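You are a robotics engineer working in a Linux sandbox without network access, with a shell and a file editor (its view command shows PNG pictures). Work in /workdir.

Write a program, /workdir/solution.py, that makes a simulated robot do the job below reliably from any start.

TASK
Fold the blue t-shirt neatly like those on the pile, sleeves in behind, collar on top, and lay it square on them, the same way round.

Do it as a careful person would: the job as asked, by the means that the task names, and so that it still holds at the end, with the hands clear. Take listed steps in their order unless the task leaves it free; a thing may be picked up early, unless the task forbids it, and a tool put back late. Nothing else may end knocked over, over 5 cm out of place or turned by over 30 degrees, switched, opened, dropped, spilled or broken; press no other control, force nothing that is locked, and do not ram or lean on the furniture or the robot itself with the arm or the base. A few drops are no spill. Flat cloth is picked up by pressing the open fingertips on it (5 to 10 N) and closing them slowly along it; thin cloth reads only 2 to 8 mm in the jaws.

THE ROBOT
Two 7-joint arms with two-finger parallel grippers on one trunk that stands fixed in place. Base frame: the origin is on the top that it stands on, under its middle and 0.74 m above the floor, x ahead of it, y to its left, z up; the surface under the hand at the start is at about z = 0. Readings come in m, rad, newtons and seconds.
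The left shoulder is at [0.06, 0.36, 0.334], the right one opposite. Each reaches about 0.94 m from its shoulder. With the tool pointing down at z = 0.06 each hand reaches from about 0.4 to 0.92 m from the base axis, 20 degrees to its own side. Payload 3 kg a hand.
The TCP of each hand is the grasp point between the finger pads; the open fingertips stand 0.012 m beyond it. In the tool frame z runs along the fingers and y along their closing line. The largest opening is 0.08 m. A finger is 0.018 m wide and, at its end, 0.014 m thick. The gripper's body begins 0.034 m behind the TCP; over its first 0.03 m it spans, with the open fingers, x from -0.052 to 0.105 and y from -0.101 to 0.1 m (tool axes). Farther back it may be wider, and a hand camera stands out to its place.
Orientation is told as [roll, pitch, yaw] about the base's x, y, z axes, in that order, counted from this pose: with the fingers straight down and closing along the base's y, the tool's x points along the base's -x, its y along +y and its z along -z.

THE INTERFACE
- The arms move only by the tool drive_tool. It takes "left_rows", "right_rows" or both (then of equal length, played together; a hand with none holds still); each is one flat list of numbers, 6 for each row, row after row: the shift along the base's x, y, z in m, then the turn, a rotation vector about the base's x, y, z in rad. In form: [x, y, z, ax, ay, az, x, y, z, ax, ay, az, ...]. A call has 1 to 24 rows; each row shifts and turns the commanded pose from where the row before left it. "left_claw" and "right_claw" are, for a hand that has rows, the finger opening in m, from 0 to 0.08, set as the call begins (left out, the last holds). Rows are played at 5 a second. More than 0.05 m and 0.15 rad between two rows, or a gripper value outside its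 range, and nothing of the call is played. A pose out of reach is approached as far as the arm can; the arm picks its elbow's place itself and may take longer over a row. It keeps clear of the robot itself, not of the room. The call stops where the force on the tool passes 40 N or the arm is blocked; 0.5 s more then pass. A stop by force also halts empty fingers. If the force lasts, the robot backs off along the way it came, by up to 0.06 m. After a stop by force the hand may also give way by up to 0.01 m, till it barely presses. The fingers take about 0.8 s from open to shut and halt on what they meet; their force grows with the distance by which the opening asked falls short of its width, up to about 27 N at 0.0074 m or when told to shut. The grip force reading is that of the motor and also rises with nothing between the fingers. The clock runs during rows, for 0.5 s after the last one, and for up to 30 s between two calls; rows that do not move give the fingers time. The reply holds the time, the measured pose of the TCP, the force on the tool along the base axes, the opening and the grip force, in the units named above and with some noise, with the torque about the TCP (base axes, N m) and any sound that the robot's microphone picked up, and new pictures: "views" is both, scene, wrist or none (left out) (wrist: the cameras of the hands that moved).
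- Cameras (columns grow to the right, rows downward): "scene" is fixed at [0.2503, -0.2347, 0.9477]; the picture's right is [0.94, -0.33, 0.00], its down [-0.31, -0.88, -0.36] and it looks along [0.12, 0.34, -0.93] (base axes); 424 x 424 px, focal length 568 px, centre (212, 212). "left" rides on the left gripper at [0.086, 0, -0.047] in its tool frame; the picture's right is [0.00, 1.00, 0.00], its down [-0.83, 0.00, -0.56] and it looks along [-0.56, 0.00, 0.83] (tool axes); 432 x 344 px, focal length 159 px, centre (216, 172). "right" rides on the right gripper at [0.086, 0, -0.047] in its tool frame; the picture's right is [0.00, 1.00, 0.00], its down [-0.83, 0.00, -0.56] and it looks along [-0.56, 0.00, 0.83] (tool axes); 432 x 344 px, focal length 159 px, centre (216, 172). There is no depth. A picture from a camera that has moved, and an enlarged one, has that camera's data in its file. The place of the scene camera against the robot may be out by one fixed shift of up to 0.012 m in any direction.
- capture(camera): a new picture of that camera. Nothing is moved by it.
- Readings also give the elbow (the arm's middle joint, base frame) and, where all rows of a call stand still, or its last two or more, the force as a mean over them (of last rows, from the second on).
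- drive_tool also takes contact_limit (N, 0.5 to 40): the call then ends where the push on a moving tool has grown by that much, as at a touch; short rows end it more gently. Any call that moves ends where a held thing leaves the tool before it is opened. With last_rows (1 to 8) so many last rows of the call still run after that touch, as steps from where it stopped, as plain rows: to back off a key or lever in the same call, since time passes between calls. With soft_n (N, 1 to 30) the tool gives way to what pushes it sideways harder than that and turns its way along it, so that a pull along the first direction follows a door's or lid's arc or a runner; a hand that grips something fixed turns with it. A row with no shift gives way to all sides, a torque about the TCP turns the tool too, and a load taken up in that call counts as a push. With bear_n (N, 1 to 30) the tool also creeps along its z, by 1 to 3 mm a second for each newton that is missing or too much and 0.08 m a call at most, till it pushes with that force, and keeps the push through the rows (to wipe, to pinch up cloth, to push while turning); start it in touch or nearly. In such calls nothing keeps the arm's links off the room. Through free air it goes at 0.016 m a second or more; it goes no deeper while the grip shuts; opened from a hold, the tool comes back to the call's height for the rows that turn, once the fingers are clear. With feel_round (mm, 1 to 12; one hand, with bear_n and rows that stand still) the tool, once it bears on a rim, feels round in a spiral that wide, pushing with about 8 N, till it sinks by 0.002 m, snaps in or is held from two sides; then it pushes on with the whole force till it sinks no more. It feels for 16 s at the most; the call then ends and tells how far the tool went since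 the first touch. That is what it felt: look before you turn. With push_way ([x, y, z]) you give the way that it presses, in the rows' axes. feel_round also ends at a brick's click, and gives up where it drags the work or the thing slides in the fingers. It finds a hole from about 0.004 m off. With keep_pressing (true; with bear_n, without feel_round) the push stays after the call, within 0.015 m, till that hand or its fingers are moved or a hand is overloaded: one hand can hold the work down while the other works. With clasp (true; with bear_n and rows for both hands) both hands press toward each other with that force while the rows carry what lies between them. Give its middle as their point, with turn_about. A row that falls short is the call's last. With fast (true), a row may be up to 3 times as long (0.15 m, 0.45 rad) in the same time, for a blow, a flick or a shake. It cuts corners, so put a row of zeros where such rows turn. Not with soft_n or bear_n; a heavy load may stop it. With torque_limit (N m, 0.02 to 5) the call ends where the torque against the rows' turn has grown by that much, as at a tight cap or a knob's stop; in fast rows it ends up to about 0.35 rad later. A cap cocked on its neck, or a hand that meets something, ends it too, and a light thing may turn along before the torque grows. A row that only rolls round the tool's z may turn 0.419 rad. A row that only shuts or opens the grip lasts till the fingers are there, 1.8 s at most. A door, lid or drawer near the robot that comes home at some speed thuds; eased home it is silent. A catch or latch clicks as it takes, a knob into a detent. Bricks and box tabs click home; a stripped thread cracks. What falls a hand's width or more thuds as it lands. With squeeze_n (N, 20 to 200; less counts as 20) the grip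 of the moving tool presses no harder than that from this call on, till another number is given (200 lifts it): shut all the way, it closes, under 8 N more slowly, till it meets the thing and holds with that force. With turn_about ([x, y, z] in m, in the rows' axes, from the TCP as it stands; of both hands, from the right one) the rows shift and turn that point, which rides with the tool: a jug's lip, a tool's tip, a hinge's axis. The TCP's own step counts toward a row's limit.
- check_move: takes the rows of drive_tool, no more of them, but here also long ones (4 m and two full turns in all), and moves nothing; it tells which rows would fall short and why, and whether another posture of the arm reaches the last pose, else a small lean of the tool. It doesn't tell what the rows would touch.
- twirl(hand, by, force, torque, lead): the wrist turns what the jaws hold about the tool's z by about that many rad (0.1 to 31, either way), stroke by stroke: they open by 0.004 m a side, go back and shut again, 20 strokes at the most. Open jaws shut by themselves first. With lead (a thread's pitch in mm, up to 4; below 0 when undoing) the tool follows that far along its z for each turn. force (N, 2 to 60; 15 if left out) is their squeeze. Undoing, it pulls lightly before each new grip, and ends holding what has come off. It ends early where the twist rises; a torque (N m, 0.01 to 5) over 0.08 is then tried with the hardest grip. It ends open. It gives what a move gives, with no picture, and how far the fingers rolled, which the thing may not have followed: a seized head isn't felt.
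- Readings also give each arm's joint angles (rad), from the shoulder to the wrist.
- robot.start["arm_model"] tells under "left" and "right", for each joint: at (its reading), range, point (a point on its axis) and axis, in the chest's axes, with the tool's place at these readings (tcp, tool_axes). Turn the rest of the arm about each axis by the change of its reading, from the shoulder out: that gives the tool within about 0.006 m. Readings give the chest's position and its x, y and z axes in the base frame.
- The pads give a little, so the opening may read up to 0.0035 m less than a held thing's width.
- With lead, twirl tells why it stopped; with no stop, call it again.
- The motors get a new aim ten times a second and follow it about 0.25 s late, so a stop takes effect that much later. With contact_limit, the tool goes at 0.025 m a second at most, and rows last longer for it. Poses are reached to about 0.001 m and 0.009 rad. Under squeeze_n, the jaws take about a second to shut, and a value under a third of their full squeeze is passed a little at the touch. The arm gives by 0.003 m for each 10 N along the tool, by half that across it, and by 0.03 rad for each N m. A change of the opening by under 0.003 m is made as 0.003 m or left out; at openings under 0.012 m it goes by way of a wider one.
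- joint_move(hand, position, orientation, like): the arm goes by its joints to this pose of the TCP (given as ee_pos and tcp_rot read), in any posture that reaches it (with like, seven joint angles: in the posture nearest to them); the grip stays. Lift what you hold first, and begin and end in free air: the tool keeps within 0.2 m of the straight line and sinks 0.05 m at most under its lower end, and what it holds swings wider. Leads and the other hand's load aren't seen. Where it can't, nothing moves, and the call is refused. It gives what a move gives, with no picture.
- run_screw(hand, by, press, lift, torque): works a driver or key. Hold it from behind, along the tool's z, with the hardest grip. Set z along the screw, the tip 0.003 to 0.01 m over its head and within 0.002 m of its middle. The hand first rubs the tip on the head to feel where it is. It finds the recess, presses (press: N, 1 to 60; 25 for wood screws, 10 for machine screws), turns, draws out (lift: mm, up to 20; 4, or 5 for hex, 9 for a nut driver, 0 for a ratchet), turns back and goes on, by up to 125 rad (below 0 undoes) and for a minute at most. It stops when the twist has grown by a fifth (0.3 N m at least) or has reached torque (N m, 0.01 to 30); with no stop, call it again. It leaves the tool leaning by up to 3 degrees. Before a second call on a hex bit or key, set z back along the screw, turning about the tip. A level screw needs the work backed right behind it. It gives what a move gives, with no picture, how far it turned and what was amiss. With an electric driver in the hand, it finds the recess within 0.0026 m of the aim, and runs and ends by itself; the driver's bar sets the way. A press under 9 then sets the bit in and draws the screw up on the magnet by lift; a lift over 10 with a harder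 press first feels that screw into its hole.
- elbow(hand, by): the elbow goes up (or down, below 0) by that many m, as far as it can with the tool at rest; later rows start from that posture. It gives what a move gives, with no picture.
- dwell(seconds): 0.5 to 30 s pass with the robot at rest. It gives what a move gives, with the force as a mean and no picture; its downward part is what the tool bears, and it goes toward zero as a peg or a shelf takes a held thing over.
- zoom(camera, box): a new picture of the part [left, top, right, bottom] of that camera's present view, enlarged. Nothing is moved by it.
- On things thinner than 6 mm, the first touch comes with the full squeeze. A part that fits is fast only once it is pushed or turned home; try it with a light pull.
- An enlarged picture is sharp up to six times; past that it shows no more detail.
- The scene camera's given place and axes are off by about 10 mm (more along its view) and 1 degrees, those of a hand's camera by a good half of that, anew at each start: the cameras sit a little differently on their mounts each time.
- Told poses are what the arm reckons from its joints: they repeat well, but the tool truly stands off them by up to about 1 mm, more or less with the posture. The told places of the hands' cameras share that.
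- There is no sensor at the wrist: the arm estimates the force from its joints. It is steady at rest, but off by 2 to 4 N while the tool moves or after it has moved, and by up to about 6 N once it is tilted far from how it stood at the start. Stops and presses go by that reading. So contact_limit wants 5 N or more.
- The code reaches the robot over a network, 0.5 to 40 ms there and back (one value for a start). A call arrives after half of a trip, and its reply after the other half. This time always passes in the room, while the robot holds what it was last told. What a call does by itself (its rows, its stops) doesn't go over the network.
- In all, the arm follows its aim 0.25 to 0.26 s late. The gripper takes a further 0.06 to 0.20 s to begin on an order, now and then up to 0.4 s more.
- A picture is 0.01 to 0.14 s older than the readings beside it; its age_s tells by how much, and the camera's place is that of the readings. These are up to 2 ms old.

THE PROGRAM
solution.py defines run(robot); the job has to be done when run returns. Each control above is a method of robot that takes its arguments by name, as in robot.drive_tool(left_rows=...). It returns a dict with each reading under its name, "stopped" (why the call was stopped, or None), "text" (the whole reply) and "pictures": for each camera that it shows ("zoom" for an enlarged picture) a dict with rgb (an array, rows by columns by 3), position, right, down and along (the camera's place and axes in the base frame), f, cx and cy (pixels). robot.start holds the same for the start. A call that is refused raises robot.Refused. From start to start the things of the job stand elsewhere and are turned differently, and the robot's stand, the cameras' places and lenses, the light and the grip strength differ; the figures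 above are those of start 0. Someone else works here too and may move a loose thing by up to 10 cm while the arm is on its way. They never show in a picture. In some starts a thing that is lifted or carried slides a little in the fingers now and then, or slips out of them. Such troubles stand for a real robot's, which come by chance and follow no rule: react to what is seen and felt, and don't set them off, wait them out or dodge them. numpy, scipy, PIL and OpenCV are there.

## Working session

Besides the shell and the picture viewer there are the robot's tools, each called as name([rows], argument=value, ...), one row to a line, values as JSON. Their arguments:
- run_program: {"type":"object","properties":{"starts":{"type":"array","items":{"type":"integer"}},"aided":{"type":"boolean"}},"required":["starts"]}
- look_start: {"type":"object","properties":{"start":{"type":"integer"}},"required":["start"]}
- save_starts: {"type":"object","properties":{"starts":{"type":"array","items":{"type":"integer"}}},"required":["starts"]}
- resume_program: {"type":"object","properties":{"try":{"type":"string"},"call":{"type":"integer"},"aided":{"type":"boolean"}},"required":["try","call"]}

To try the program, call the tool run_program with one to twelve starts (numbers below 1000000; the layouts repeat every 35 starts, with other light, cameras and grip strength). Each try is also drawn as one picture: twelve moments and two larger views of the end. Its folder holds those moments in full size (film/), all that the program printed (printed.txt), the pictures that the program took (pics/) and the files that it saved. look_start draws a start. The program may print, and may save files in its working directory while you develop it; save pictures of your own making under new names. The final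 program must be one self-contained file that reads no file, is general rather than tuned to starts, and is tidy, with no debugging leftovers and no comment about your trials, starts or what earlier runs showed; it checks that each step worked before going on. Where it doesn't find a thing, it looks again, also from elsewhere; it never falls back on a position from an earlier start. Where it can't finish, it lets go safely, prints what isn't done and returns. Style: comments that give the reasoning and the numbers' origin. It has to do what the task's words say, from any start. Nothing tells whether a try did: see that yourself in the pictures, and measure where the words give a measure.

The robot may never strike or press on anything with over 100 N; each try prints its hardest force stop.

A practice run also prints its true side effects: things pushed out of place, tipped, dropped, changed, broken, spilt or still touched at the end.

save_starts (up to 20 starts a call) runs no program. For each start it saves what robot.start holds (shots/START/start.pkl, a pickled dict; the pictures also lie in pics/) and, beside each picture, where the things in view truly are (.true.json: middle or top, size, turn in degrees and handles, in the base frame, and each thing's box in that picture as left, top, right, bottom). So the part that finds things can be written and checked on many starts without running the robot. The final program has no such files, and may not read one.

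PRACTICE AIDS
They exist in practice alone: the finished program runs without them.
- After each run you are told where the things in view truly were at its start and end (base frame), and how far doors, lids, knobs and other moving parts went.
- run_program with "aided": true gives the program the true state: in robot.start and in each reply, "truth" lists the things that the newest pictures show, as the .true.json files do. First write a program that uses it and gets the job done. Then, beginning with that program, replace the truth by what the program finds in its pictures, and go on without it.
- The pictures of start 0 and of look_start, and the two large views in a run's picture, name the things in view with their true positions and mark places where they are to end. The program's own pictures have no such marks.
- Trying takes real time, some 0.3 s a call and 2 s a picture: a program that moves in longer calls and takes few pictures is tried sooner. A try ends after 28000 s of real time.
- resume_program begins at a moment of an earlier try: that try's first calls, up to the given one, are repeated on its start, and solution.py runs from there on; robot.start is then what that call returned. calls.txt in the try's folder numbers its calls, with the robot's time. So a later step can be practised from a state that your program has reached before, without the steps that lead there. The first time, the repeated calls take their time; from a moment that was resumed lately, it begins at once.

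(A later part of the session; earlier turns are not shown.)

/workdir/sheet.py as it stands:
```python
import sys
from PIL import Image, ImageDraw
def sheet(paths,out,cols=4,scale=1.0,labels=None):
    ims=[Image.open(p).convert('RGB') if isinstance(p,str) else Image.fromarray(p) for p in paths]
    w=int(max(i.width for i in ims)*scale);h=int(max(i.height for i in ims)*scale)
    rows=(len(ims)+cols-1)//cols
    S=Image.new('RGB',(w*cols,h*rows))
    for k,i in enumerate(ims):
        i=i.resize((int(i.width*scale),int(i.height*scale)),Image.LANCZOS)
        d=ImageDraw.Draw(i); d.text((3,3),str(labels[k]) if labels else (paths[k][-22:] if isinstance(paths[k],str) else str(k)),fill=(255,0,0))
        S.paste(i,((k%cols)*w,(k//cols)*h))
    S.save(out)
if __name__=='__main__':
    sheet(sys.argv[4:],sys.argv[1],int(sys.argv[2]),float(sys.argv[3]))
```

```bash
cd /workdir; cat > solution.py <<'E'
import numpy as np, time, json
from scipy.spatial.transform import Rotation as Ro
def run(robot):
    st={'r':robot.start}
    def go(hand,p,rot=None,claw=None,step=0.045,**kw):
        r=st['r']; p0=np.array(r[hand+'_ee_pos']); R0=Ro.from_euler('xyz',r[hand+'_tcp_rot'])
        dv=np.zeros(3) if rot is None else (Ro.from_euler('xyz',rot)*R0.inv()).as_rotvec()
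        d=np.array(p)-p0
        n=int(max(1,np.ceil(np.linalg.norm(d)/step),np.ceil(np.linalg.norm(dv)/0.14)))
        row=list(d/n)+list(dv/n)
        while n>0:
            k=min(n,24); n-=k
            a={hand+'_rows':row*k}
            if claw is not None: a[hand+'_claw']=claw
            t=time.time()
            st['r']=robot.drive_tool(**a,**kw)
            print(hand,p,'real',round(time.time()-t,1),st['r']['clock'],st['r']['stopped'],st['r'][hand+'_ee_pos'],st['r'][hand+'_ft_force'],st['r'][hand+'_opening'])
    def cap(c):
        t=time.time(); r=robot.capture(camera=c); print('cap',round(time.time()-t,1), r.get('truth'))
    print(robot.start.keys()); print(robot.start.get('truth'))
    r=robot.zoom(camera='scene',box=[150,210,320,380]); print(r['text']); print({k:(v if k!='rgb' else v.shape) for k,v in r['pictures']['zoom'].items()})
    robot.zoom(camera='scene',box=[110,40,295,225])
    go('left',[0.38,0.27,0.30],[0,0.6,0]); cap('left')
    robot.zoom(camera='left',box=[130,100,300,240])
    go('left',[0.33,0.0,0.30],[0,0.6,0]); cap('left')
    robot.zoom(camera='left',box=[130,100,300,240])
    go('left',[0.33,-0.0,0.20],[0,0,0])
    go('left',[0.33,-0.0,0.06],[0,0,0])
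    go('left',[0.33,-0.0,0.06],[0,0,0],claw=0.0)
    go('left',[0.33,-0.0,0.55],[0,0,0]); cap('scene')
    go('right',[0.33,-0.35,0.25],[0,-0.8,1.57]); cap('right')
    print(st['r']['text'])
E
```

```text
(no output)
```

run_program(starts=[0], aided=true)

```text
start 0: the program ran to its end; ended at 15 s after 15 calls; force stops 0; side effects: tee is still touched; picture: runs/004_start0/film.png
truly, at the start (base frame, m): blue t-shirt middle [0.331, -0.024, 0.035], its own corners (two of the hem, then the upper outer ends) [[0.404, -0.003, 0.002], [0.339, -0.027, 0.001], [0.253, 0.048, 0.001], [0.412, -0.085, 0.001]], the middle of its top edge [0.239, -0.029, 0.002], 21% lying open; folded blue t-shirt middle [0.382, 0.271, 0.037], turned 99.0 degrees; folded blue t-shirt middle [0.368, 0.271, 0.016], turned 96.0 degrees; t-shirt board middle [0.375, 0.273, 0.003], turned 98.0 degrees
truly, at the end (base frame, m): blue t-shirt middle [0.336, -0.002, 0.469], its own corners (two of the hem, then the upper outer ends) [[0.378, 0.033, 0.412], [0.351, -0.007, 0.45], [0.262, 0.035, 0.399], [0.419, 0.025, 0.316]], the middle of its top edge [0.254, -0.014, 0.376], 13% lying open
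39, -0.027, 0.001], [0.253, 0.048, 0.001], [0.412, -0.085, 0.001]], 'lies_open': 0.21, 'neck': [0.239, -0.029, 0.002]}, {'name': 'folded blue t-shirt', 'centre': [0.382, 0.271, 0.037], 'size': [0.189, 0.229, 0.021], 'yaw': 99.0, 'tilt': 0, 'foot_top_z': [0.027, 0.048]}, {'name': 'folded blue t-shirt', 'centre': [0.368, 0.271, 0.016], 'size': [0.189, 0.229, 0.021], 'yaw': 96.0, 'tilt': 0, 'foot_top_z': [0.004, 0.028]}, {'name': 't-shirt board', 'centre': [0.375, 0.273, 0.003], 'size': [0.23, 0.27, 0.006], 'yaw': 98.0, 'tilt': 0, 'foot_top_z': [0.0, 0.006]}]
left [0.33, -0.0, 0.2] real 1.8 5.8 None [0.3302, 0.0003, 0.2002] [-0.5, 0.6, 0.8] 0.0799
left [0.33, -0.0, 0.06] real 13.2 7.1 None [0.3301, 0.0001, 0.0603] [-0.1, 0.6, 0.1] 0.0799
left [0.33, -0.0, 0.06] real 27.7 8.6 None [0.3298, -0.0001, 0.0597] [-0.5, 0.2, -0.3] 0.0256
left [0.33, -0.0, 0.55] real 57.5 11.4 None [0.3295, 0.0003, 0.55] [-0.7, -0.2, -1.3] 0.009
cap 2.4 [{'name': 'blue t-shirt', 'centre': [0.335, -0.002, 0.469], 'corners': [[0.397, -0.062, 0.341], [0.404, 0.065, 0.398], [0.248, 0.04, 0.405], [0.228, -0.001, 0.479]], 'top_z': 0.584, 'own_corners': [[0.379, 0.033, 0.412], [0.351, -0.006, 0.45], [0.262, 0.037, 0.4], [0.413, 0.026, 0.316]], 'lies_open': 0.12, 'neck': [0.255, -0.012, 0.375]}]
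right [0.33, -0.35, 0.25] real 47.3 14.6 None [0.3296, -0.3498, 0.25] [2.7, 1.2, 2.4] 0.0799
cap 2.2 [{'name': 'blue t-shirt', 'centre': [0.336, -0.002, 0.469], 'corners': [[0.397, -0.062, 0.341], [0.41, 0.064, 0.399], [0.248, 0.038, 0.404], [0.227, -0.001, 0.48]], 'top_z': 0.584, 'own_corners': [[0.378, 0.033, 0.412], [0.351, -0.007, 0.45], [0.262, 0.035, 0.399], [0.419, 0.025, 0.316]], 'lies_open': 0.13, 'neck': [0.254, -0.014, 0.376]}]
clock: 14.6
left_ee_pos: [0.3297, 0.0001, 0.5502]
left_tcp_rot: [-0.002, 0.004, 0.002]
left_ft_force: [-0.5, -0.2, -1.5]
left_ft_torque: [-0.07, -0.13, -0.02]
left_opening: 0.009
left_grip_force: 27.1
left_joint angles: [0.567, -0.328, 0.286, 1.843, 0.094, 1.616, 0.845]
left_elbow: [0.0251, 0.3549, 0.6591]
right_ee_pos: [0.3296, -0.3498, 0.25]
right_tcp_rot: [-0.007, -0.805, 1.571]
right_ft_force: [2.7, 1.2, 2.4]
right_ft_torque: [-0.25, 0.2, 0.19]
right_opening: 0.0799
right_grip_force: 0.0
right_joint angles: [0.344, -0.852, -0.855, 2.971, 0.202, 1.038, -1.927]
right_elbow: [-0.1089, -0.487, 0.5832]
right joints allow a turn about the tool's z of: [4.538, -2.443]
chest position: [-0.0, 0.0001, 0.3339]
chest axes: [[1.0, 0.0, 0.0], [0.0, 1.0, 0.0], [0.0, 0.0, 1.0]]
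```

```bash
cd /workdir; ls -R runs/004_start0; cut -c1-250 runs/004_start0/printed.txt | head -30; cat runs/004_start0/calls.txt | cut -c1-200
```

```text
runs/004_start0:
calls.txt
film
film.png
pics
printed.txt
solution.py

runs/004_start0/film:
00_0s.png
01_0s.png
02_6s.png
03_6s.png
04_6s.png
05_11s.png
06_11s.png
07_11s.png
08_11s.png
09_11s.png
10_15s.png
11_15s.png

runs/004_start0/pics:
000_left.json
000_left.png
000_right.json
000_right.png
000_scene.json
000_scene.png
001_zoom.json
001_zoom.png
002_zoom.json
002_zoom.png
004_left.json
004_left.png
005_zoom.json
005_zoom.png
007_left.json
007_left.png
008_zoom.json
008_zoom.png
015_scene.json
015_scene.png
017_right.json
017_right.png
dict_keys(['stopped', 'text', 'clock', 'left_ee_pos', 'left_tcp_rot', 'left_ft_force', 'left_ft_torque', 'left_opening', 'left_grip_force', 'left_joint angles', 'left_elbow', 'right_ee_pos', 'right_tcp_rot', 'right_ft_force', 'right_ft_torque', 'righ
[{'name': 'blue t-shirt', 'centre': [0.331, -0.024, 0.035], 'corners': [[0.367, -0.119, 0.003], [0.449, -0.07, 0.006], [0.315, 0.078, 0.005], [0.213, -0.036, 0.005]], 'top_z': 0.118, 'own_corners': [[0.404, -0.003, 0.002], [0.339, -0.027, 0.001], [0.
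2.49 times; it has an f, cx and cy of its own
{'position': array([ 0.2503, -0.2347,  0.9477]), 'right': array([ 0.9442, -0.3293,  0.    ]), 'down': array([-0.3078, -0.8826, -0.3553]), 'along': array([ 0.117 ,  0.3355, -0.9348]), 'f': 1416.8, 'cx': 154.6, 'cy': 5.0, 'age_s': 0.035, 'rgb': (424, 4
left [0.38, 0.27, 0.3] real 2.3 2.0 None [0.3795, 0.2707, 0.3003] [-2.2, 0.4, -0.1] 0.0799
cap 1.4 [{'name': 'blue t-shirt', 'centre': [0.331, -0.024, 0.035], 'corners': [[0.367, -0.119, 0.003], [0.449, -0.07, 0.006], [0.315, 0.078, 0.005], [0.213, -0.036, 0.005]], 'top_z': 0.118, 'own_corners': [[0.404, -0.003, 0.002], [0.339, -0.027, 0.0
left [0.33, 0.0, 0.3] real 2.4 4.2 None [0.3299, -0.0009, 0.3003] [-1.1, 0.0, -1.8] 0.0799
cap 1.0 [{'name': 'blue t-shirt', 'centre': [0.331, -0.024, 0.035], 'corners': [[0.367, -0.119, 0.003], [0.449, -0.07, 0.006], [0.315, 0.078, 0.005], [0.213, -0.036, 0.005]], 'top_z': 0.118, 'own_corners': [[0.404, -0.003, 0.002], [0.339, -0.027, 0.0
left [0.33, -0.0, 0.2] real 1.8 5.8 None [0.3302, 0.0003, 0.2002] [-0.5, 0.6, 0.8] 0.0799
left [0.33, -0.0, 0.06] real 13.2 7.1 None [0.3301, 0.0001, 0.0603] [-0.1, 0.6, 0.1] 0.0799
left [0.33, -0.0, 0.06] real 27.7 8.6 None [0.3298, -0.0001, 0.0597] [-0.5, 0.2, -0.3] 0.0256
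left [0.33, -0.0, 0.55] real 57.5 11.4 None [0.3295, 0.0003, 0.55] [-0.7, -0.2, -1.3] 0.009
cap 2.4 [{'name': 'blue t-shirt', 'centre': [0.335, -0.002, 0.469], 'corners': [[0.397, -0.062, 0.341], [0.404, 0.065, 0.398], [0.248, 0.04, 0.405], [0.228, -0.001, 0.479]], 'top_z': 0.584, 'own_corners': [[0.379, 0.033, 0.412], [0.351, -0.006, 0.45]
right [0.33, -0.35, 0.25] real 47.3 14.6 None [0.3296, -0.3498, 0.25] [2.7, 1.2, 2.4] 0.0799
cap 2.2 [{'name': 'blue t-shirt', 'centre': [0.336, -0.002, 0.469], 'corners': [[0.397, -0.062, 0.341], [0.41, 0.064, 0.399], [0.248, 0.038, 0.404], [0.227, -0.001, 0.48]], 'top_z': 0.584, 'own_corners': [[0.378, 0.033, 0.412], [0.351, -0.007, 0.45],
clock: 14.6
left_ee_pos: [0.3297, 0.0001, 0.5502]
left_tcp_rot: [-0.002, 0.004, 0.002]
left_ft_force: [-0.5, -0.2, -1.5]
left_ft_torque: [-0.07, -0.13, -0.02]
left_opening: 0.009
left_grip_force: 27.1
left_joint angles: [0.567, -0.328, 0.286, 1.843, 0.094, 1.616, 0.845]
left_elbow: [0.0251, 0.3549, 0.6591]
right_ee_pos: [0.3296, -0.3498, 0.25]
right_tcp_rot: [-0.007, -0.805, 1.571]
right_ft_force: [2.7, 1.2, 2.4]
right_ft_torque: [-0.25, 0.2, 0.19]
right_opening: 0.0799
right_grip_force: 0.0
1 0.0 s zoom
2 0.1 s zoom
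3 2.0 s drive_tool
4 2.0 s capture
5 2.1 s zoom
6 4.2 s drive_tool
7 4.2 s capture
8 4.2 s zoom
9 5.8 s drive_tool
10 7.1 s drive_tool
11 8.6 s drive_tool
12 11.4 s drive_tool
13 11.4 s capture
14 14.6 s drive_tool
15 14.6 s capture
```

View /workdir/runs/004_start0/film.png

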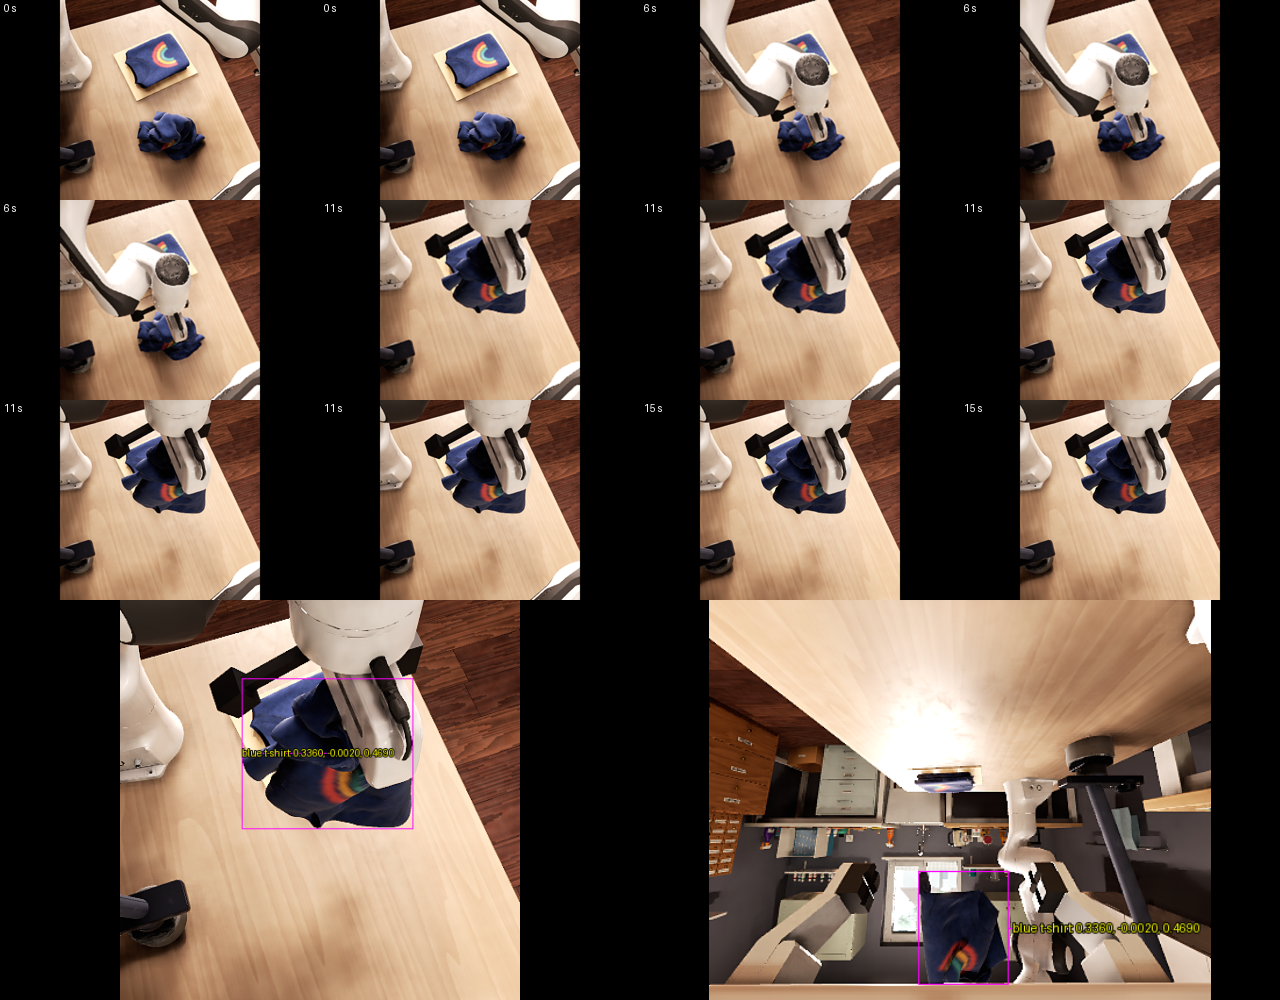

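```bash
cd /workdir/runs/004_start0/pics; python3 /workdir/sheet.py /tmp/a.png 3 1.4 001_zoom.png 002_zoom.png 004_left.png 005_zoom.png 007_left.png 008_zoom.png; cat 004_left.json 005_zoom.json
```

```text
{"position": [0.3346, 0.2697, 0.3875], "right": [-0.0023, 1.0, 0.0009], "down": [1.0, 0.0023, 0.0019], "along": [0.0019, 0.0009, -1.0], "f": 158.8, "cx": 216.0, "cy": 172.0, "age_s": 0.04}{"position": [0.3346, 0.2697, 0.3875], "right": [-0.0023, 1.0, 0.0012], "down": [1.0, 0.0023, 0.0016], "along": [0.0016, 0.0012, -1.0], "f": 390.1, "cx": 218.5, "cy": 176.9, "age_s": 0.027}
```

View /tmp/a.png

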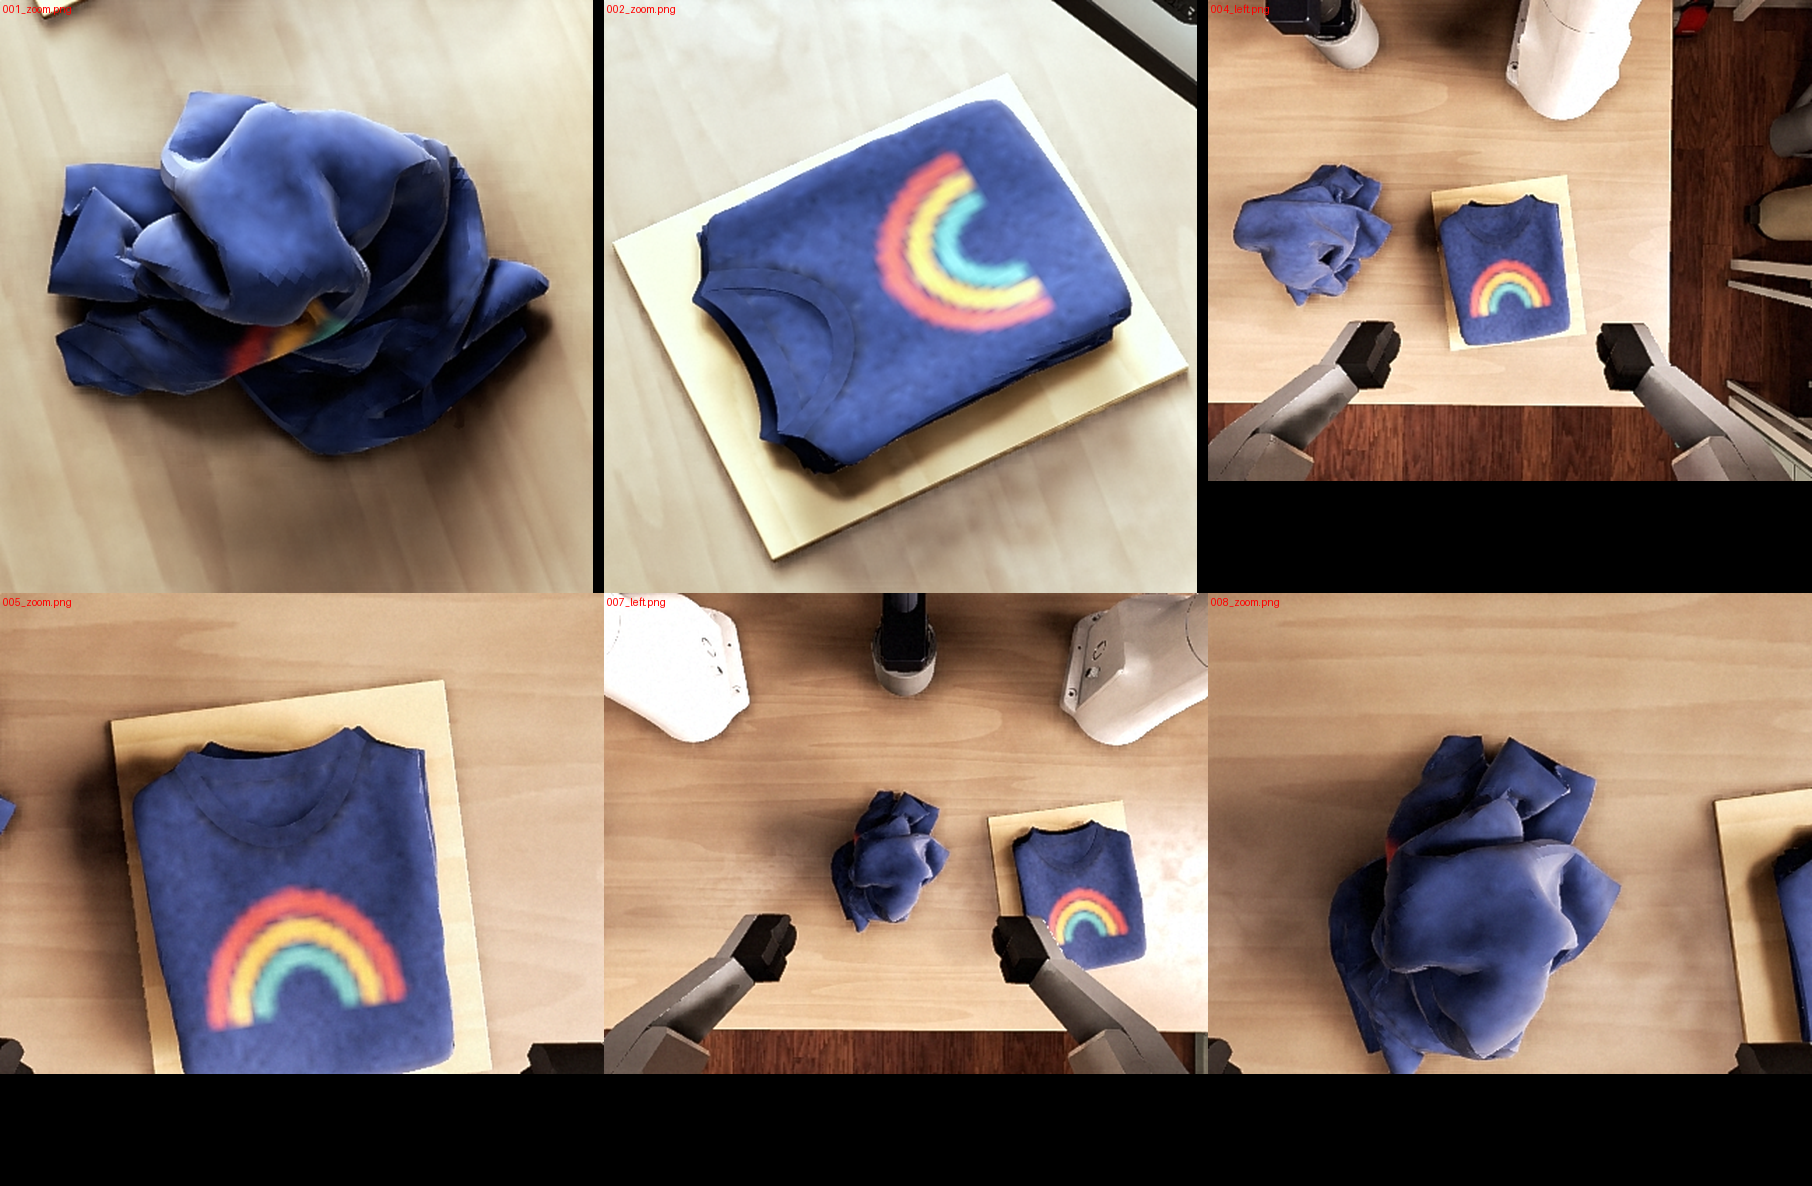

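```bash
cd /workdir; cat > ortho0.py <<'E'
import pickle,numpy as np,cv2,json
from sheet import sheet
def ortho(p,X,Y,z=0):
    P=np.stack([X,Y,np.full_like(X,z)],-1)-p['position']
    d=P@p['along']; u=p['cx']+p['f']*(P@p['right'])/d; v=p['cy']+p['f']*(P@p['down'])/d
    h,w=p['rgb'].shape[:2]
    ok=(d>0.01)&(u>=0)&(u<w-1)&(v>=0)&(v<h-1)
    return cv2.remap(p['rgb'],u.astype('f4'),v.astype('f4'),cv2.INTER_LINEAR),ok,v
res=0.005
xs=np.arange(0.95,-0.25,-res); ys=np.arange(0.85,-0.85,-res)
X,Y=np.meshgrid(xs,ys,indexing='ij')
ims=[]
for i in range(35):
    d=pickle.load(open(f'shots/{i}/start.pkl','rb'))
    im=np.zeros(X.shape+(3,),'u1')
    for c in('left','right','scene'):
        o,ok,v=ortho(d['pictures'][c],X,Y)
        if c!='scene': ok&=v<220
        im[ok]=o[ok]
    f=lambda x,y:(int((0.85-y)/res),int((0.95-x)/res))
    for y in(0.36,-0.36): cv2.circle(im,f(0.06,y),int(0.1/res),(0,255,0),1)
    for x in (0,0.2,0.4,0.6,0.8):
        for y in np.arange(-0.8,0.81,0.2): cv2.circle(im,f(x,y),1,(0,255,255),-1)
    for c in('left','right','scene'):
      for t in json.load(open(f'shots/{i}/pics/000_{c}.true.json'))['things']:
        if 'board' in t['name']:
            a=np.radians(t['yaw']);u=np.array([np.cos(a),np.sin(a)]);w=np.array([-u[1],u[0]])
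            cv2.polylines(im,[np.array([f(*(np.array(t['centre'][:2])+u*.115*s+w*.135*q)) for s,q in((1,1),(1,-1),(-1,-1),(-1,1))])],True,(255,0,255),1)
    ims.append(im)
sheet(ims,'/tmp/a.png',5,1.0)
E
python3 ortho0.py
```

```text
(no output)
```

View /tmp/a.png

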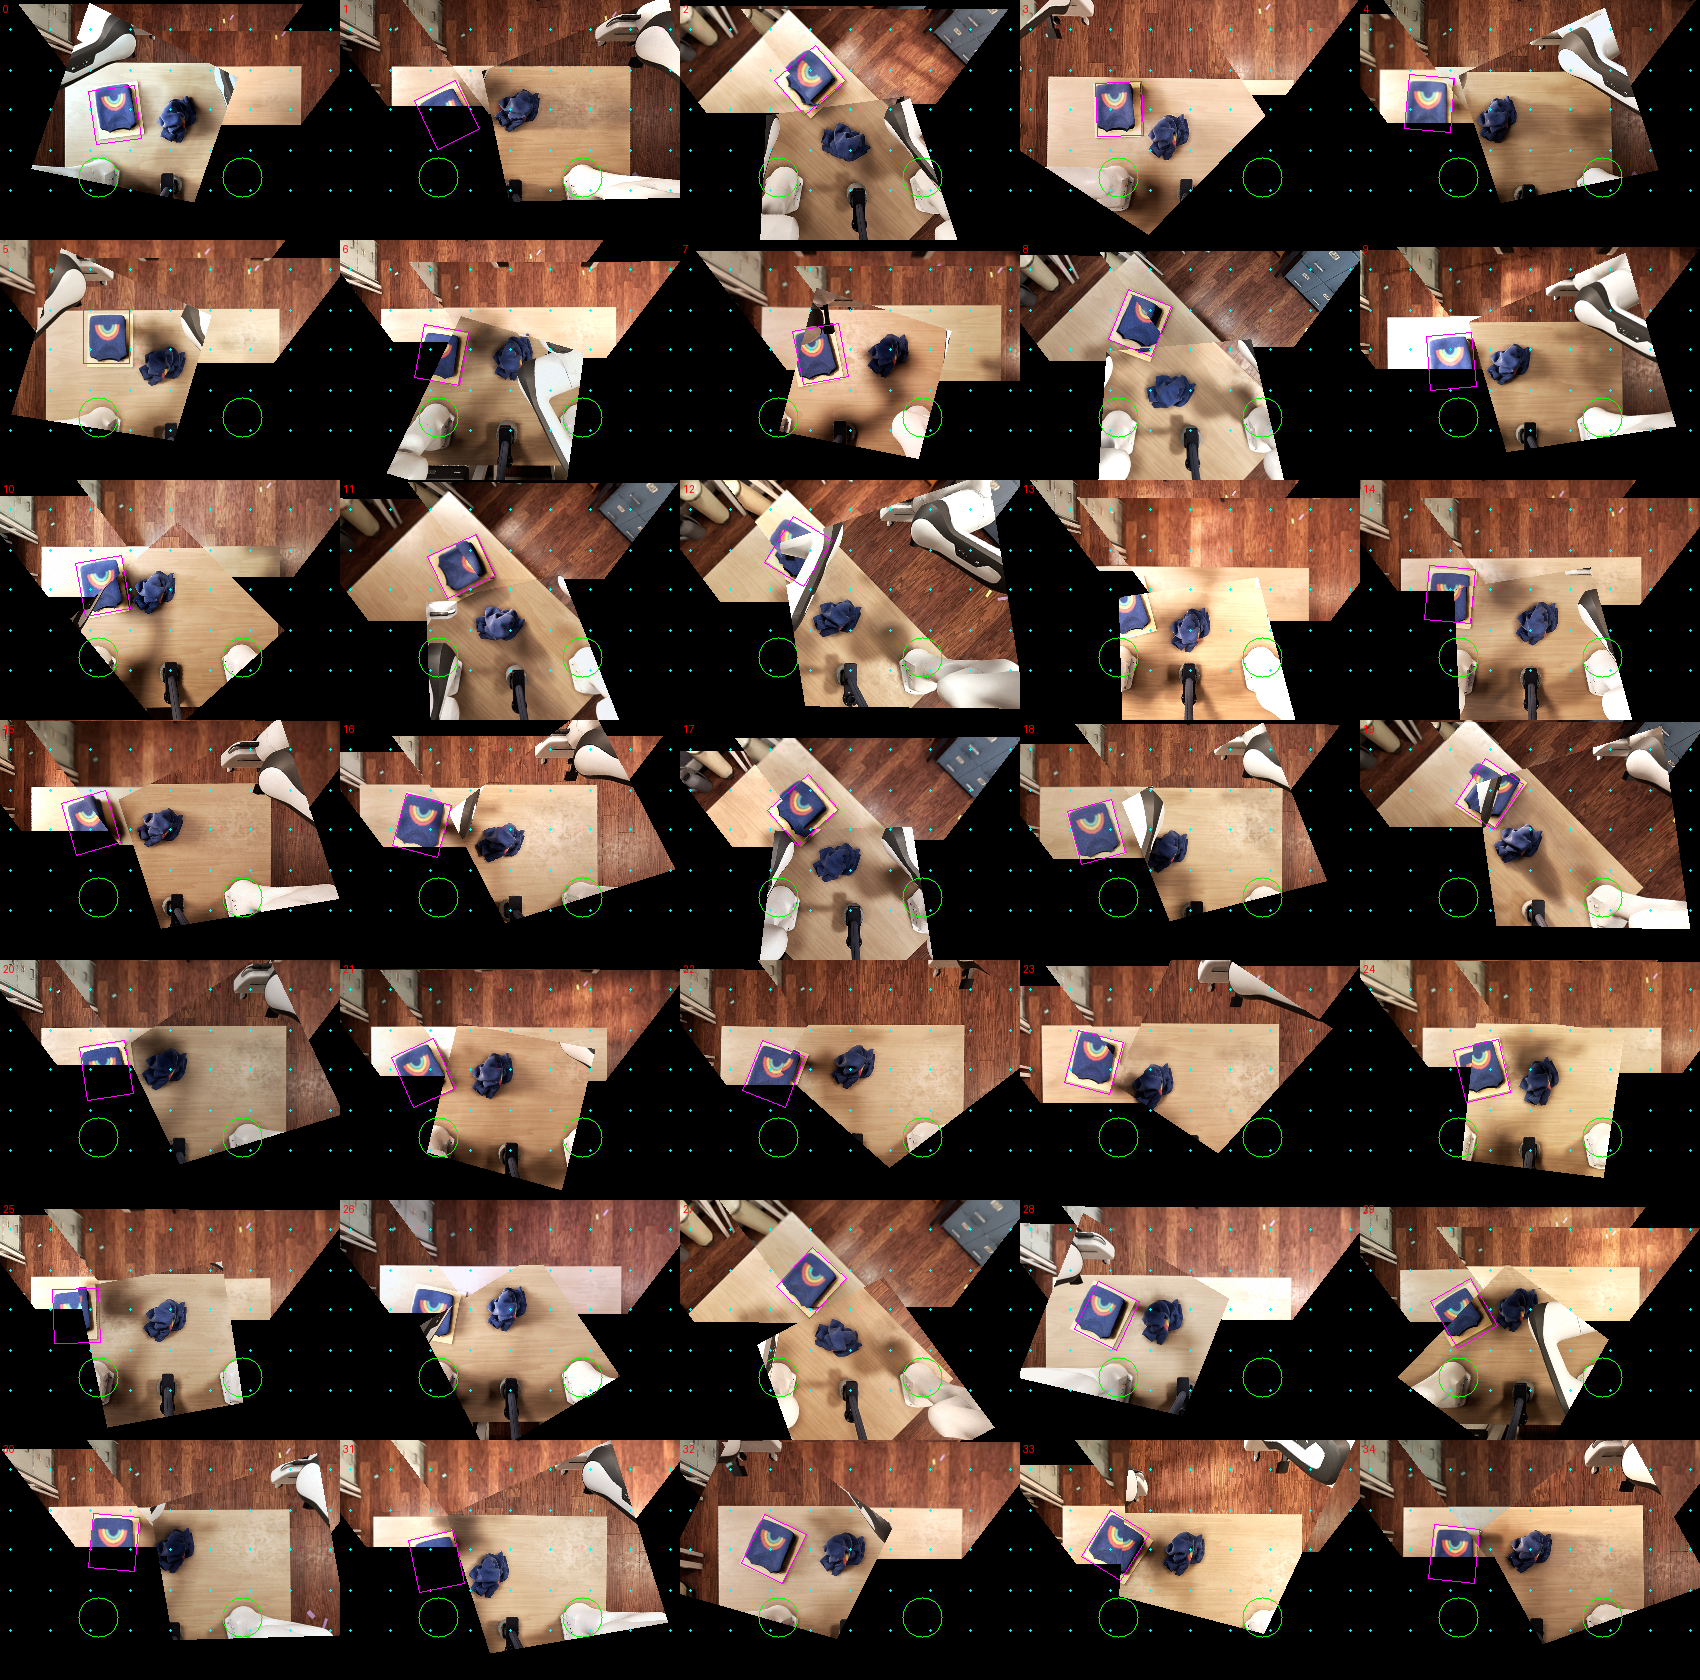

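```bash
mkdir -p /workdir/src; cd /workdir
cat > src/base.py <<'E'
import numpy as np, time, json, os, cv2
from scipy.spatial.transform import Rotation as Ro, Slerp
np.set_printoptions(precision=3,suppress=True,linewidth=200)
HANDS=('left','right')
T0=np.diag([-1.,1.,-1.])
def rot(yaw=0,pitch=0,roll=0):
    return Ro.from_euler('xyz',[roll,pitch,yaw])
class Rig:
    def __init__(s,robot):
        s.robot=robot; s.t0=time.time(); s.take(robot.start); s.n=0
    def take(s,r):
        s.r=r
        s.p={h:np.array(r[h+'_ee_pos']) for h in HANDS}
        s.R={h:Ro.from_euler('xyz',r[h+'_tcp_rot']) for h in HANDS}
    def log(s,tag):
        r=s.r
        print(f"[{time.time()-s.t0:6.0f} {r['clock']:6.1f}] {tag}",r['stopped'] or '',*[f"| {h[0]} {s.p[h]} F{r[h+'_ft_force']} o{r[h+'_opening']*1000:.1f}" for h in HANDS],flush=True)
    def move(s,left=None,right=None,claw={},step=0.045,turn=0.14,tag='',hold=0,**kw):
        way={h:([w] if isinstance(w,tuple) else list(w)) for h,w in(('left',left),('right',right)) if w is not None}
        rows={h:[] for h in way}; cur={h:(s.p[h],s.R[h]) for h in way}
        for k in range(max(len(w) for w in way.values())):
            seg={}
            for h,w in way.items():
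                p,R=w[min(k,len(w)-1)]
                p=cur[h][0] if p is None else np.array(p,float); R=cur[h][1] if R is None else R
                seg[h]=(p-cur[h][0],(R*cur[h][1].inv()).as_rotvec()); cur[h]=(p,R)
            n=int(max(1,*[np.ceil(max(np.linalg.norm(d)/step,np.linalg.norm(a)/turn)) for d,a in seg.values()]))
            for h,(d,a) in seg.items(): rows[h]+=[np.r_[d,a]/n]*n
        for h in rows: rows[h]+=[np.zeros(6)]*hold
        if step>0.05 or turn>0.15: kw['fast']=True
        return s.rows(rows,claw,tag,**kw)
    def rows(s,rows,claw={},tag='',**kw):
        N=len(next(iter(rows.values())))
        for i in range(0,N,24):
            a={h+'_rows':[float(x) for x in np.ravel(rows[h][i:i+24])] for h in rows}
            a.update({h+'_claw':float(c) for h,c in claw.items()})
            s.take(s.robot.drive_tool(**a,**kw)); s.log(tag)
            if s.r['stopped']: break
        return s.r
    def still(s,hands,n,claw={},tag='',**kw):
        return s.rows({h:[np.zeros(6)]*n for h in hands},claw,tag,**kw)
    def cap(s,c,box=None):
        r=s.robot.capture(camera=c) if box is None else s.robot.zoom(camera=c,box=[int(b) for b in box])
        p=r['pictures'][c if box is None else 'zoom']
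        if r.get('truth'):
            s.truth=r['truth']
            for t in s.truth:
                if t['name']=='blue t-shirt': print('   truth',{k:t[k] for k in('own_corners','neck','lies_open','top_z')})
        return p
def look_pose(eye,at,up=None):
    """TCP pose that puts the hand camera at eye looking at 'at', the fingers toward 'up' (picture's down)"""
    eye=np.array(eye,float); a=np.array(at,float)-eye; a/=np.linalg.norm(a)
    d=np.array(up,float); d=d-a*(d@a); d/=np.linalg.norm(d); r=np.cross(d,a)
    C=np.array([[0,1,0],[-.827,0,-.562],[-.562,0,.827]]).T
    M=np.stack([r,d,a],1)@np.linalg.inv(C)
    u,_,v=np.linalg.svd(M); M=u@v
    return eye-M@np.array([.086,0,-.047]),Ro.from_matrix(M@T0)
E
cat > src/exp1.py <<'E'
def shirt(robot):
    return [t for t in robot.start['truth'] if t['name']=='blue t-shirt'][0]
def pinch(g,pts,yaws,opening=0.05):
    g.move(**{h:[(np.r_[p[:2],0.17],rot(yaws[h])),(np.r_[p[:2],0.017],None)] for h,p in pts.items()},claw={h:opening for h in pts},step=0.09,turn=0.3,tag='down')
    g.still(list(pts),3,tag='press',bear_n=6)
    g.still(list(pts),5,{h:0 for h in pts},tag='shut',bear_n=6)
def run(robot):
    g=Rig(robot); print(os.getcwd())
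    t=shirt(robot); c=np.array(t['centre']); n=np.array(t['neck']); oc=np.array(t['own_corners'])
    u=(n-c)[:2]; u/=np.linalg.norm(u); v=np.array([-u[1],u[0]]); a=np.arctan2(u[1],u[0])-np.pi
    H=lambda x,y,z=0:np.r_[c[:2]+u*x+v*y,z]
    k=[i for i,x in enumerate([(0.331,-0.024),(0.368,-0.027),(0.333,-0.043),(0.27,-0.035)]) if np.linalg.norm(c[:2]-x)<0.004][0]
    if k==0:
        for h,eye,up in(('left',H(0.05,-0.02,0.24),[1,0,0]),('left',H(0.2,-0.03,0.17),[1,0,1]),('left',H(0.02,-0.2,0.17),[0,-1,1])):
            g.move(**{h:look_pose(eye,H(0.02,0,0.02),up)},step=0.1,turn=0.3); g.cap(h,[106,85,326,260])
        g.move(left=([0.4,0.3,0.3],rot()),step=0.1,turn=0.3)
        for h,eye,up in(('right',H(0.02,0.22,0.17),[0,1,1]),('right',H(-0.1,0.1,0.22),[1,1,0])):
            g.move(**{h:look_pose(eye,H(0.0,0,0.02),up)},step=0.1,turn=0.3); g.cap(h,[106,85,326,260])
        g.move(right=([0.4,-0.35,0.3],rot()),step=0.1,turn=0.3)
        pinch(g,{'left':H(0.095,0.015)},{'left':a})
    if k==1:
        pinch(g,{'left':H(0.06,-0.065)},{'left':a})
    if k==2:
        pinch(g,{'left':H(0.1,-0.03)},{'left':a})
    if k==3:
        pinch(g,{'left':H(-0.065,0.06)},{'left':a})
    g.move(left=[(np.r_[g.p['left'][:2],0.35],None),([0.35,0.05,0.65],None)],right=look_pose([0.35,-0.38,0.38],[0.35,0.05,0.38],[0,0,1]),step=0.08,turn=0.3,tag='lift')
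    g.cap('right'); g.cap('right',[66,40,366,300])
    g.move(left=(None,rot(a+1.57)),turn=0.3,tag='turn',hold=2)
    g.cap('right',[66,40,366,300])
E
cat src/base.py src/exp1.py > solution.py
```

```text
(no output)
```

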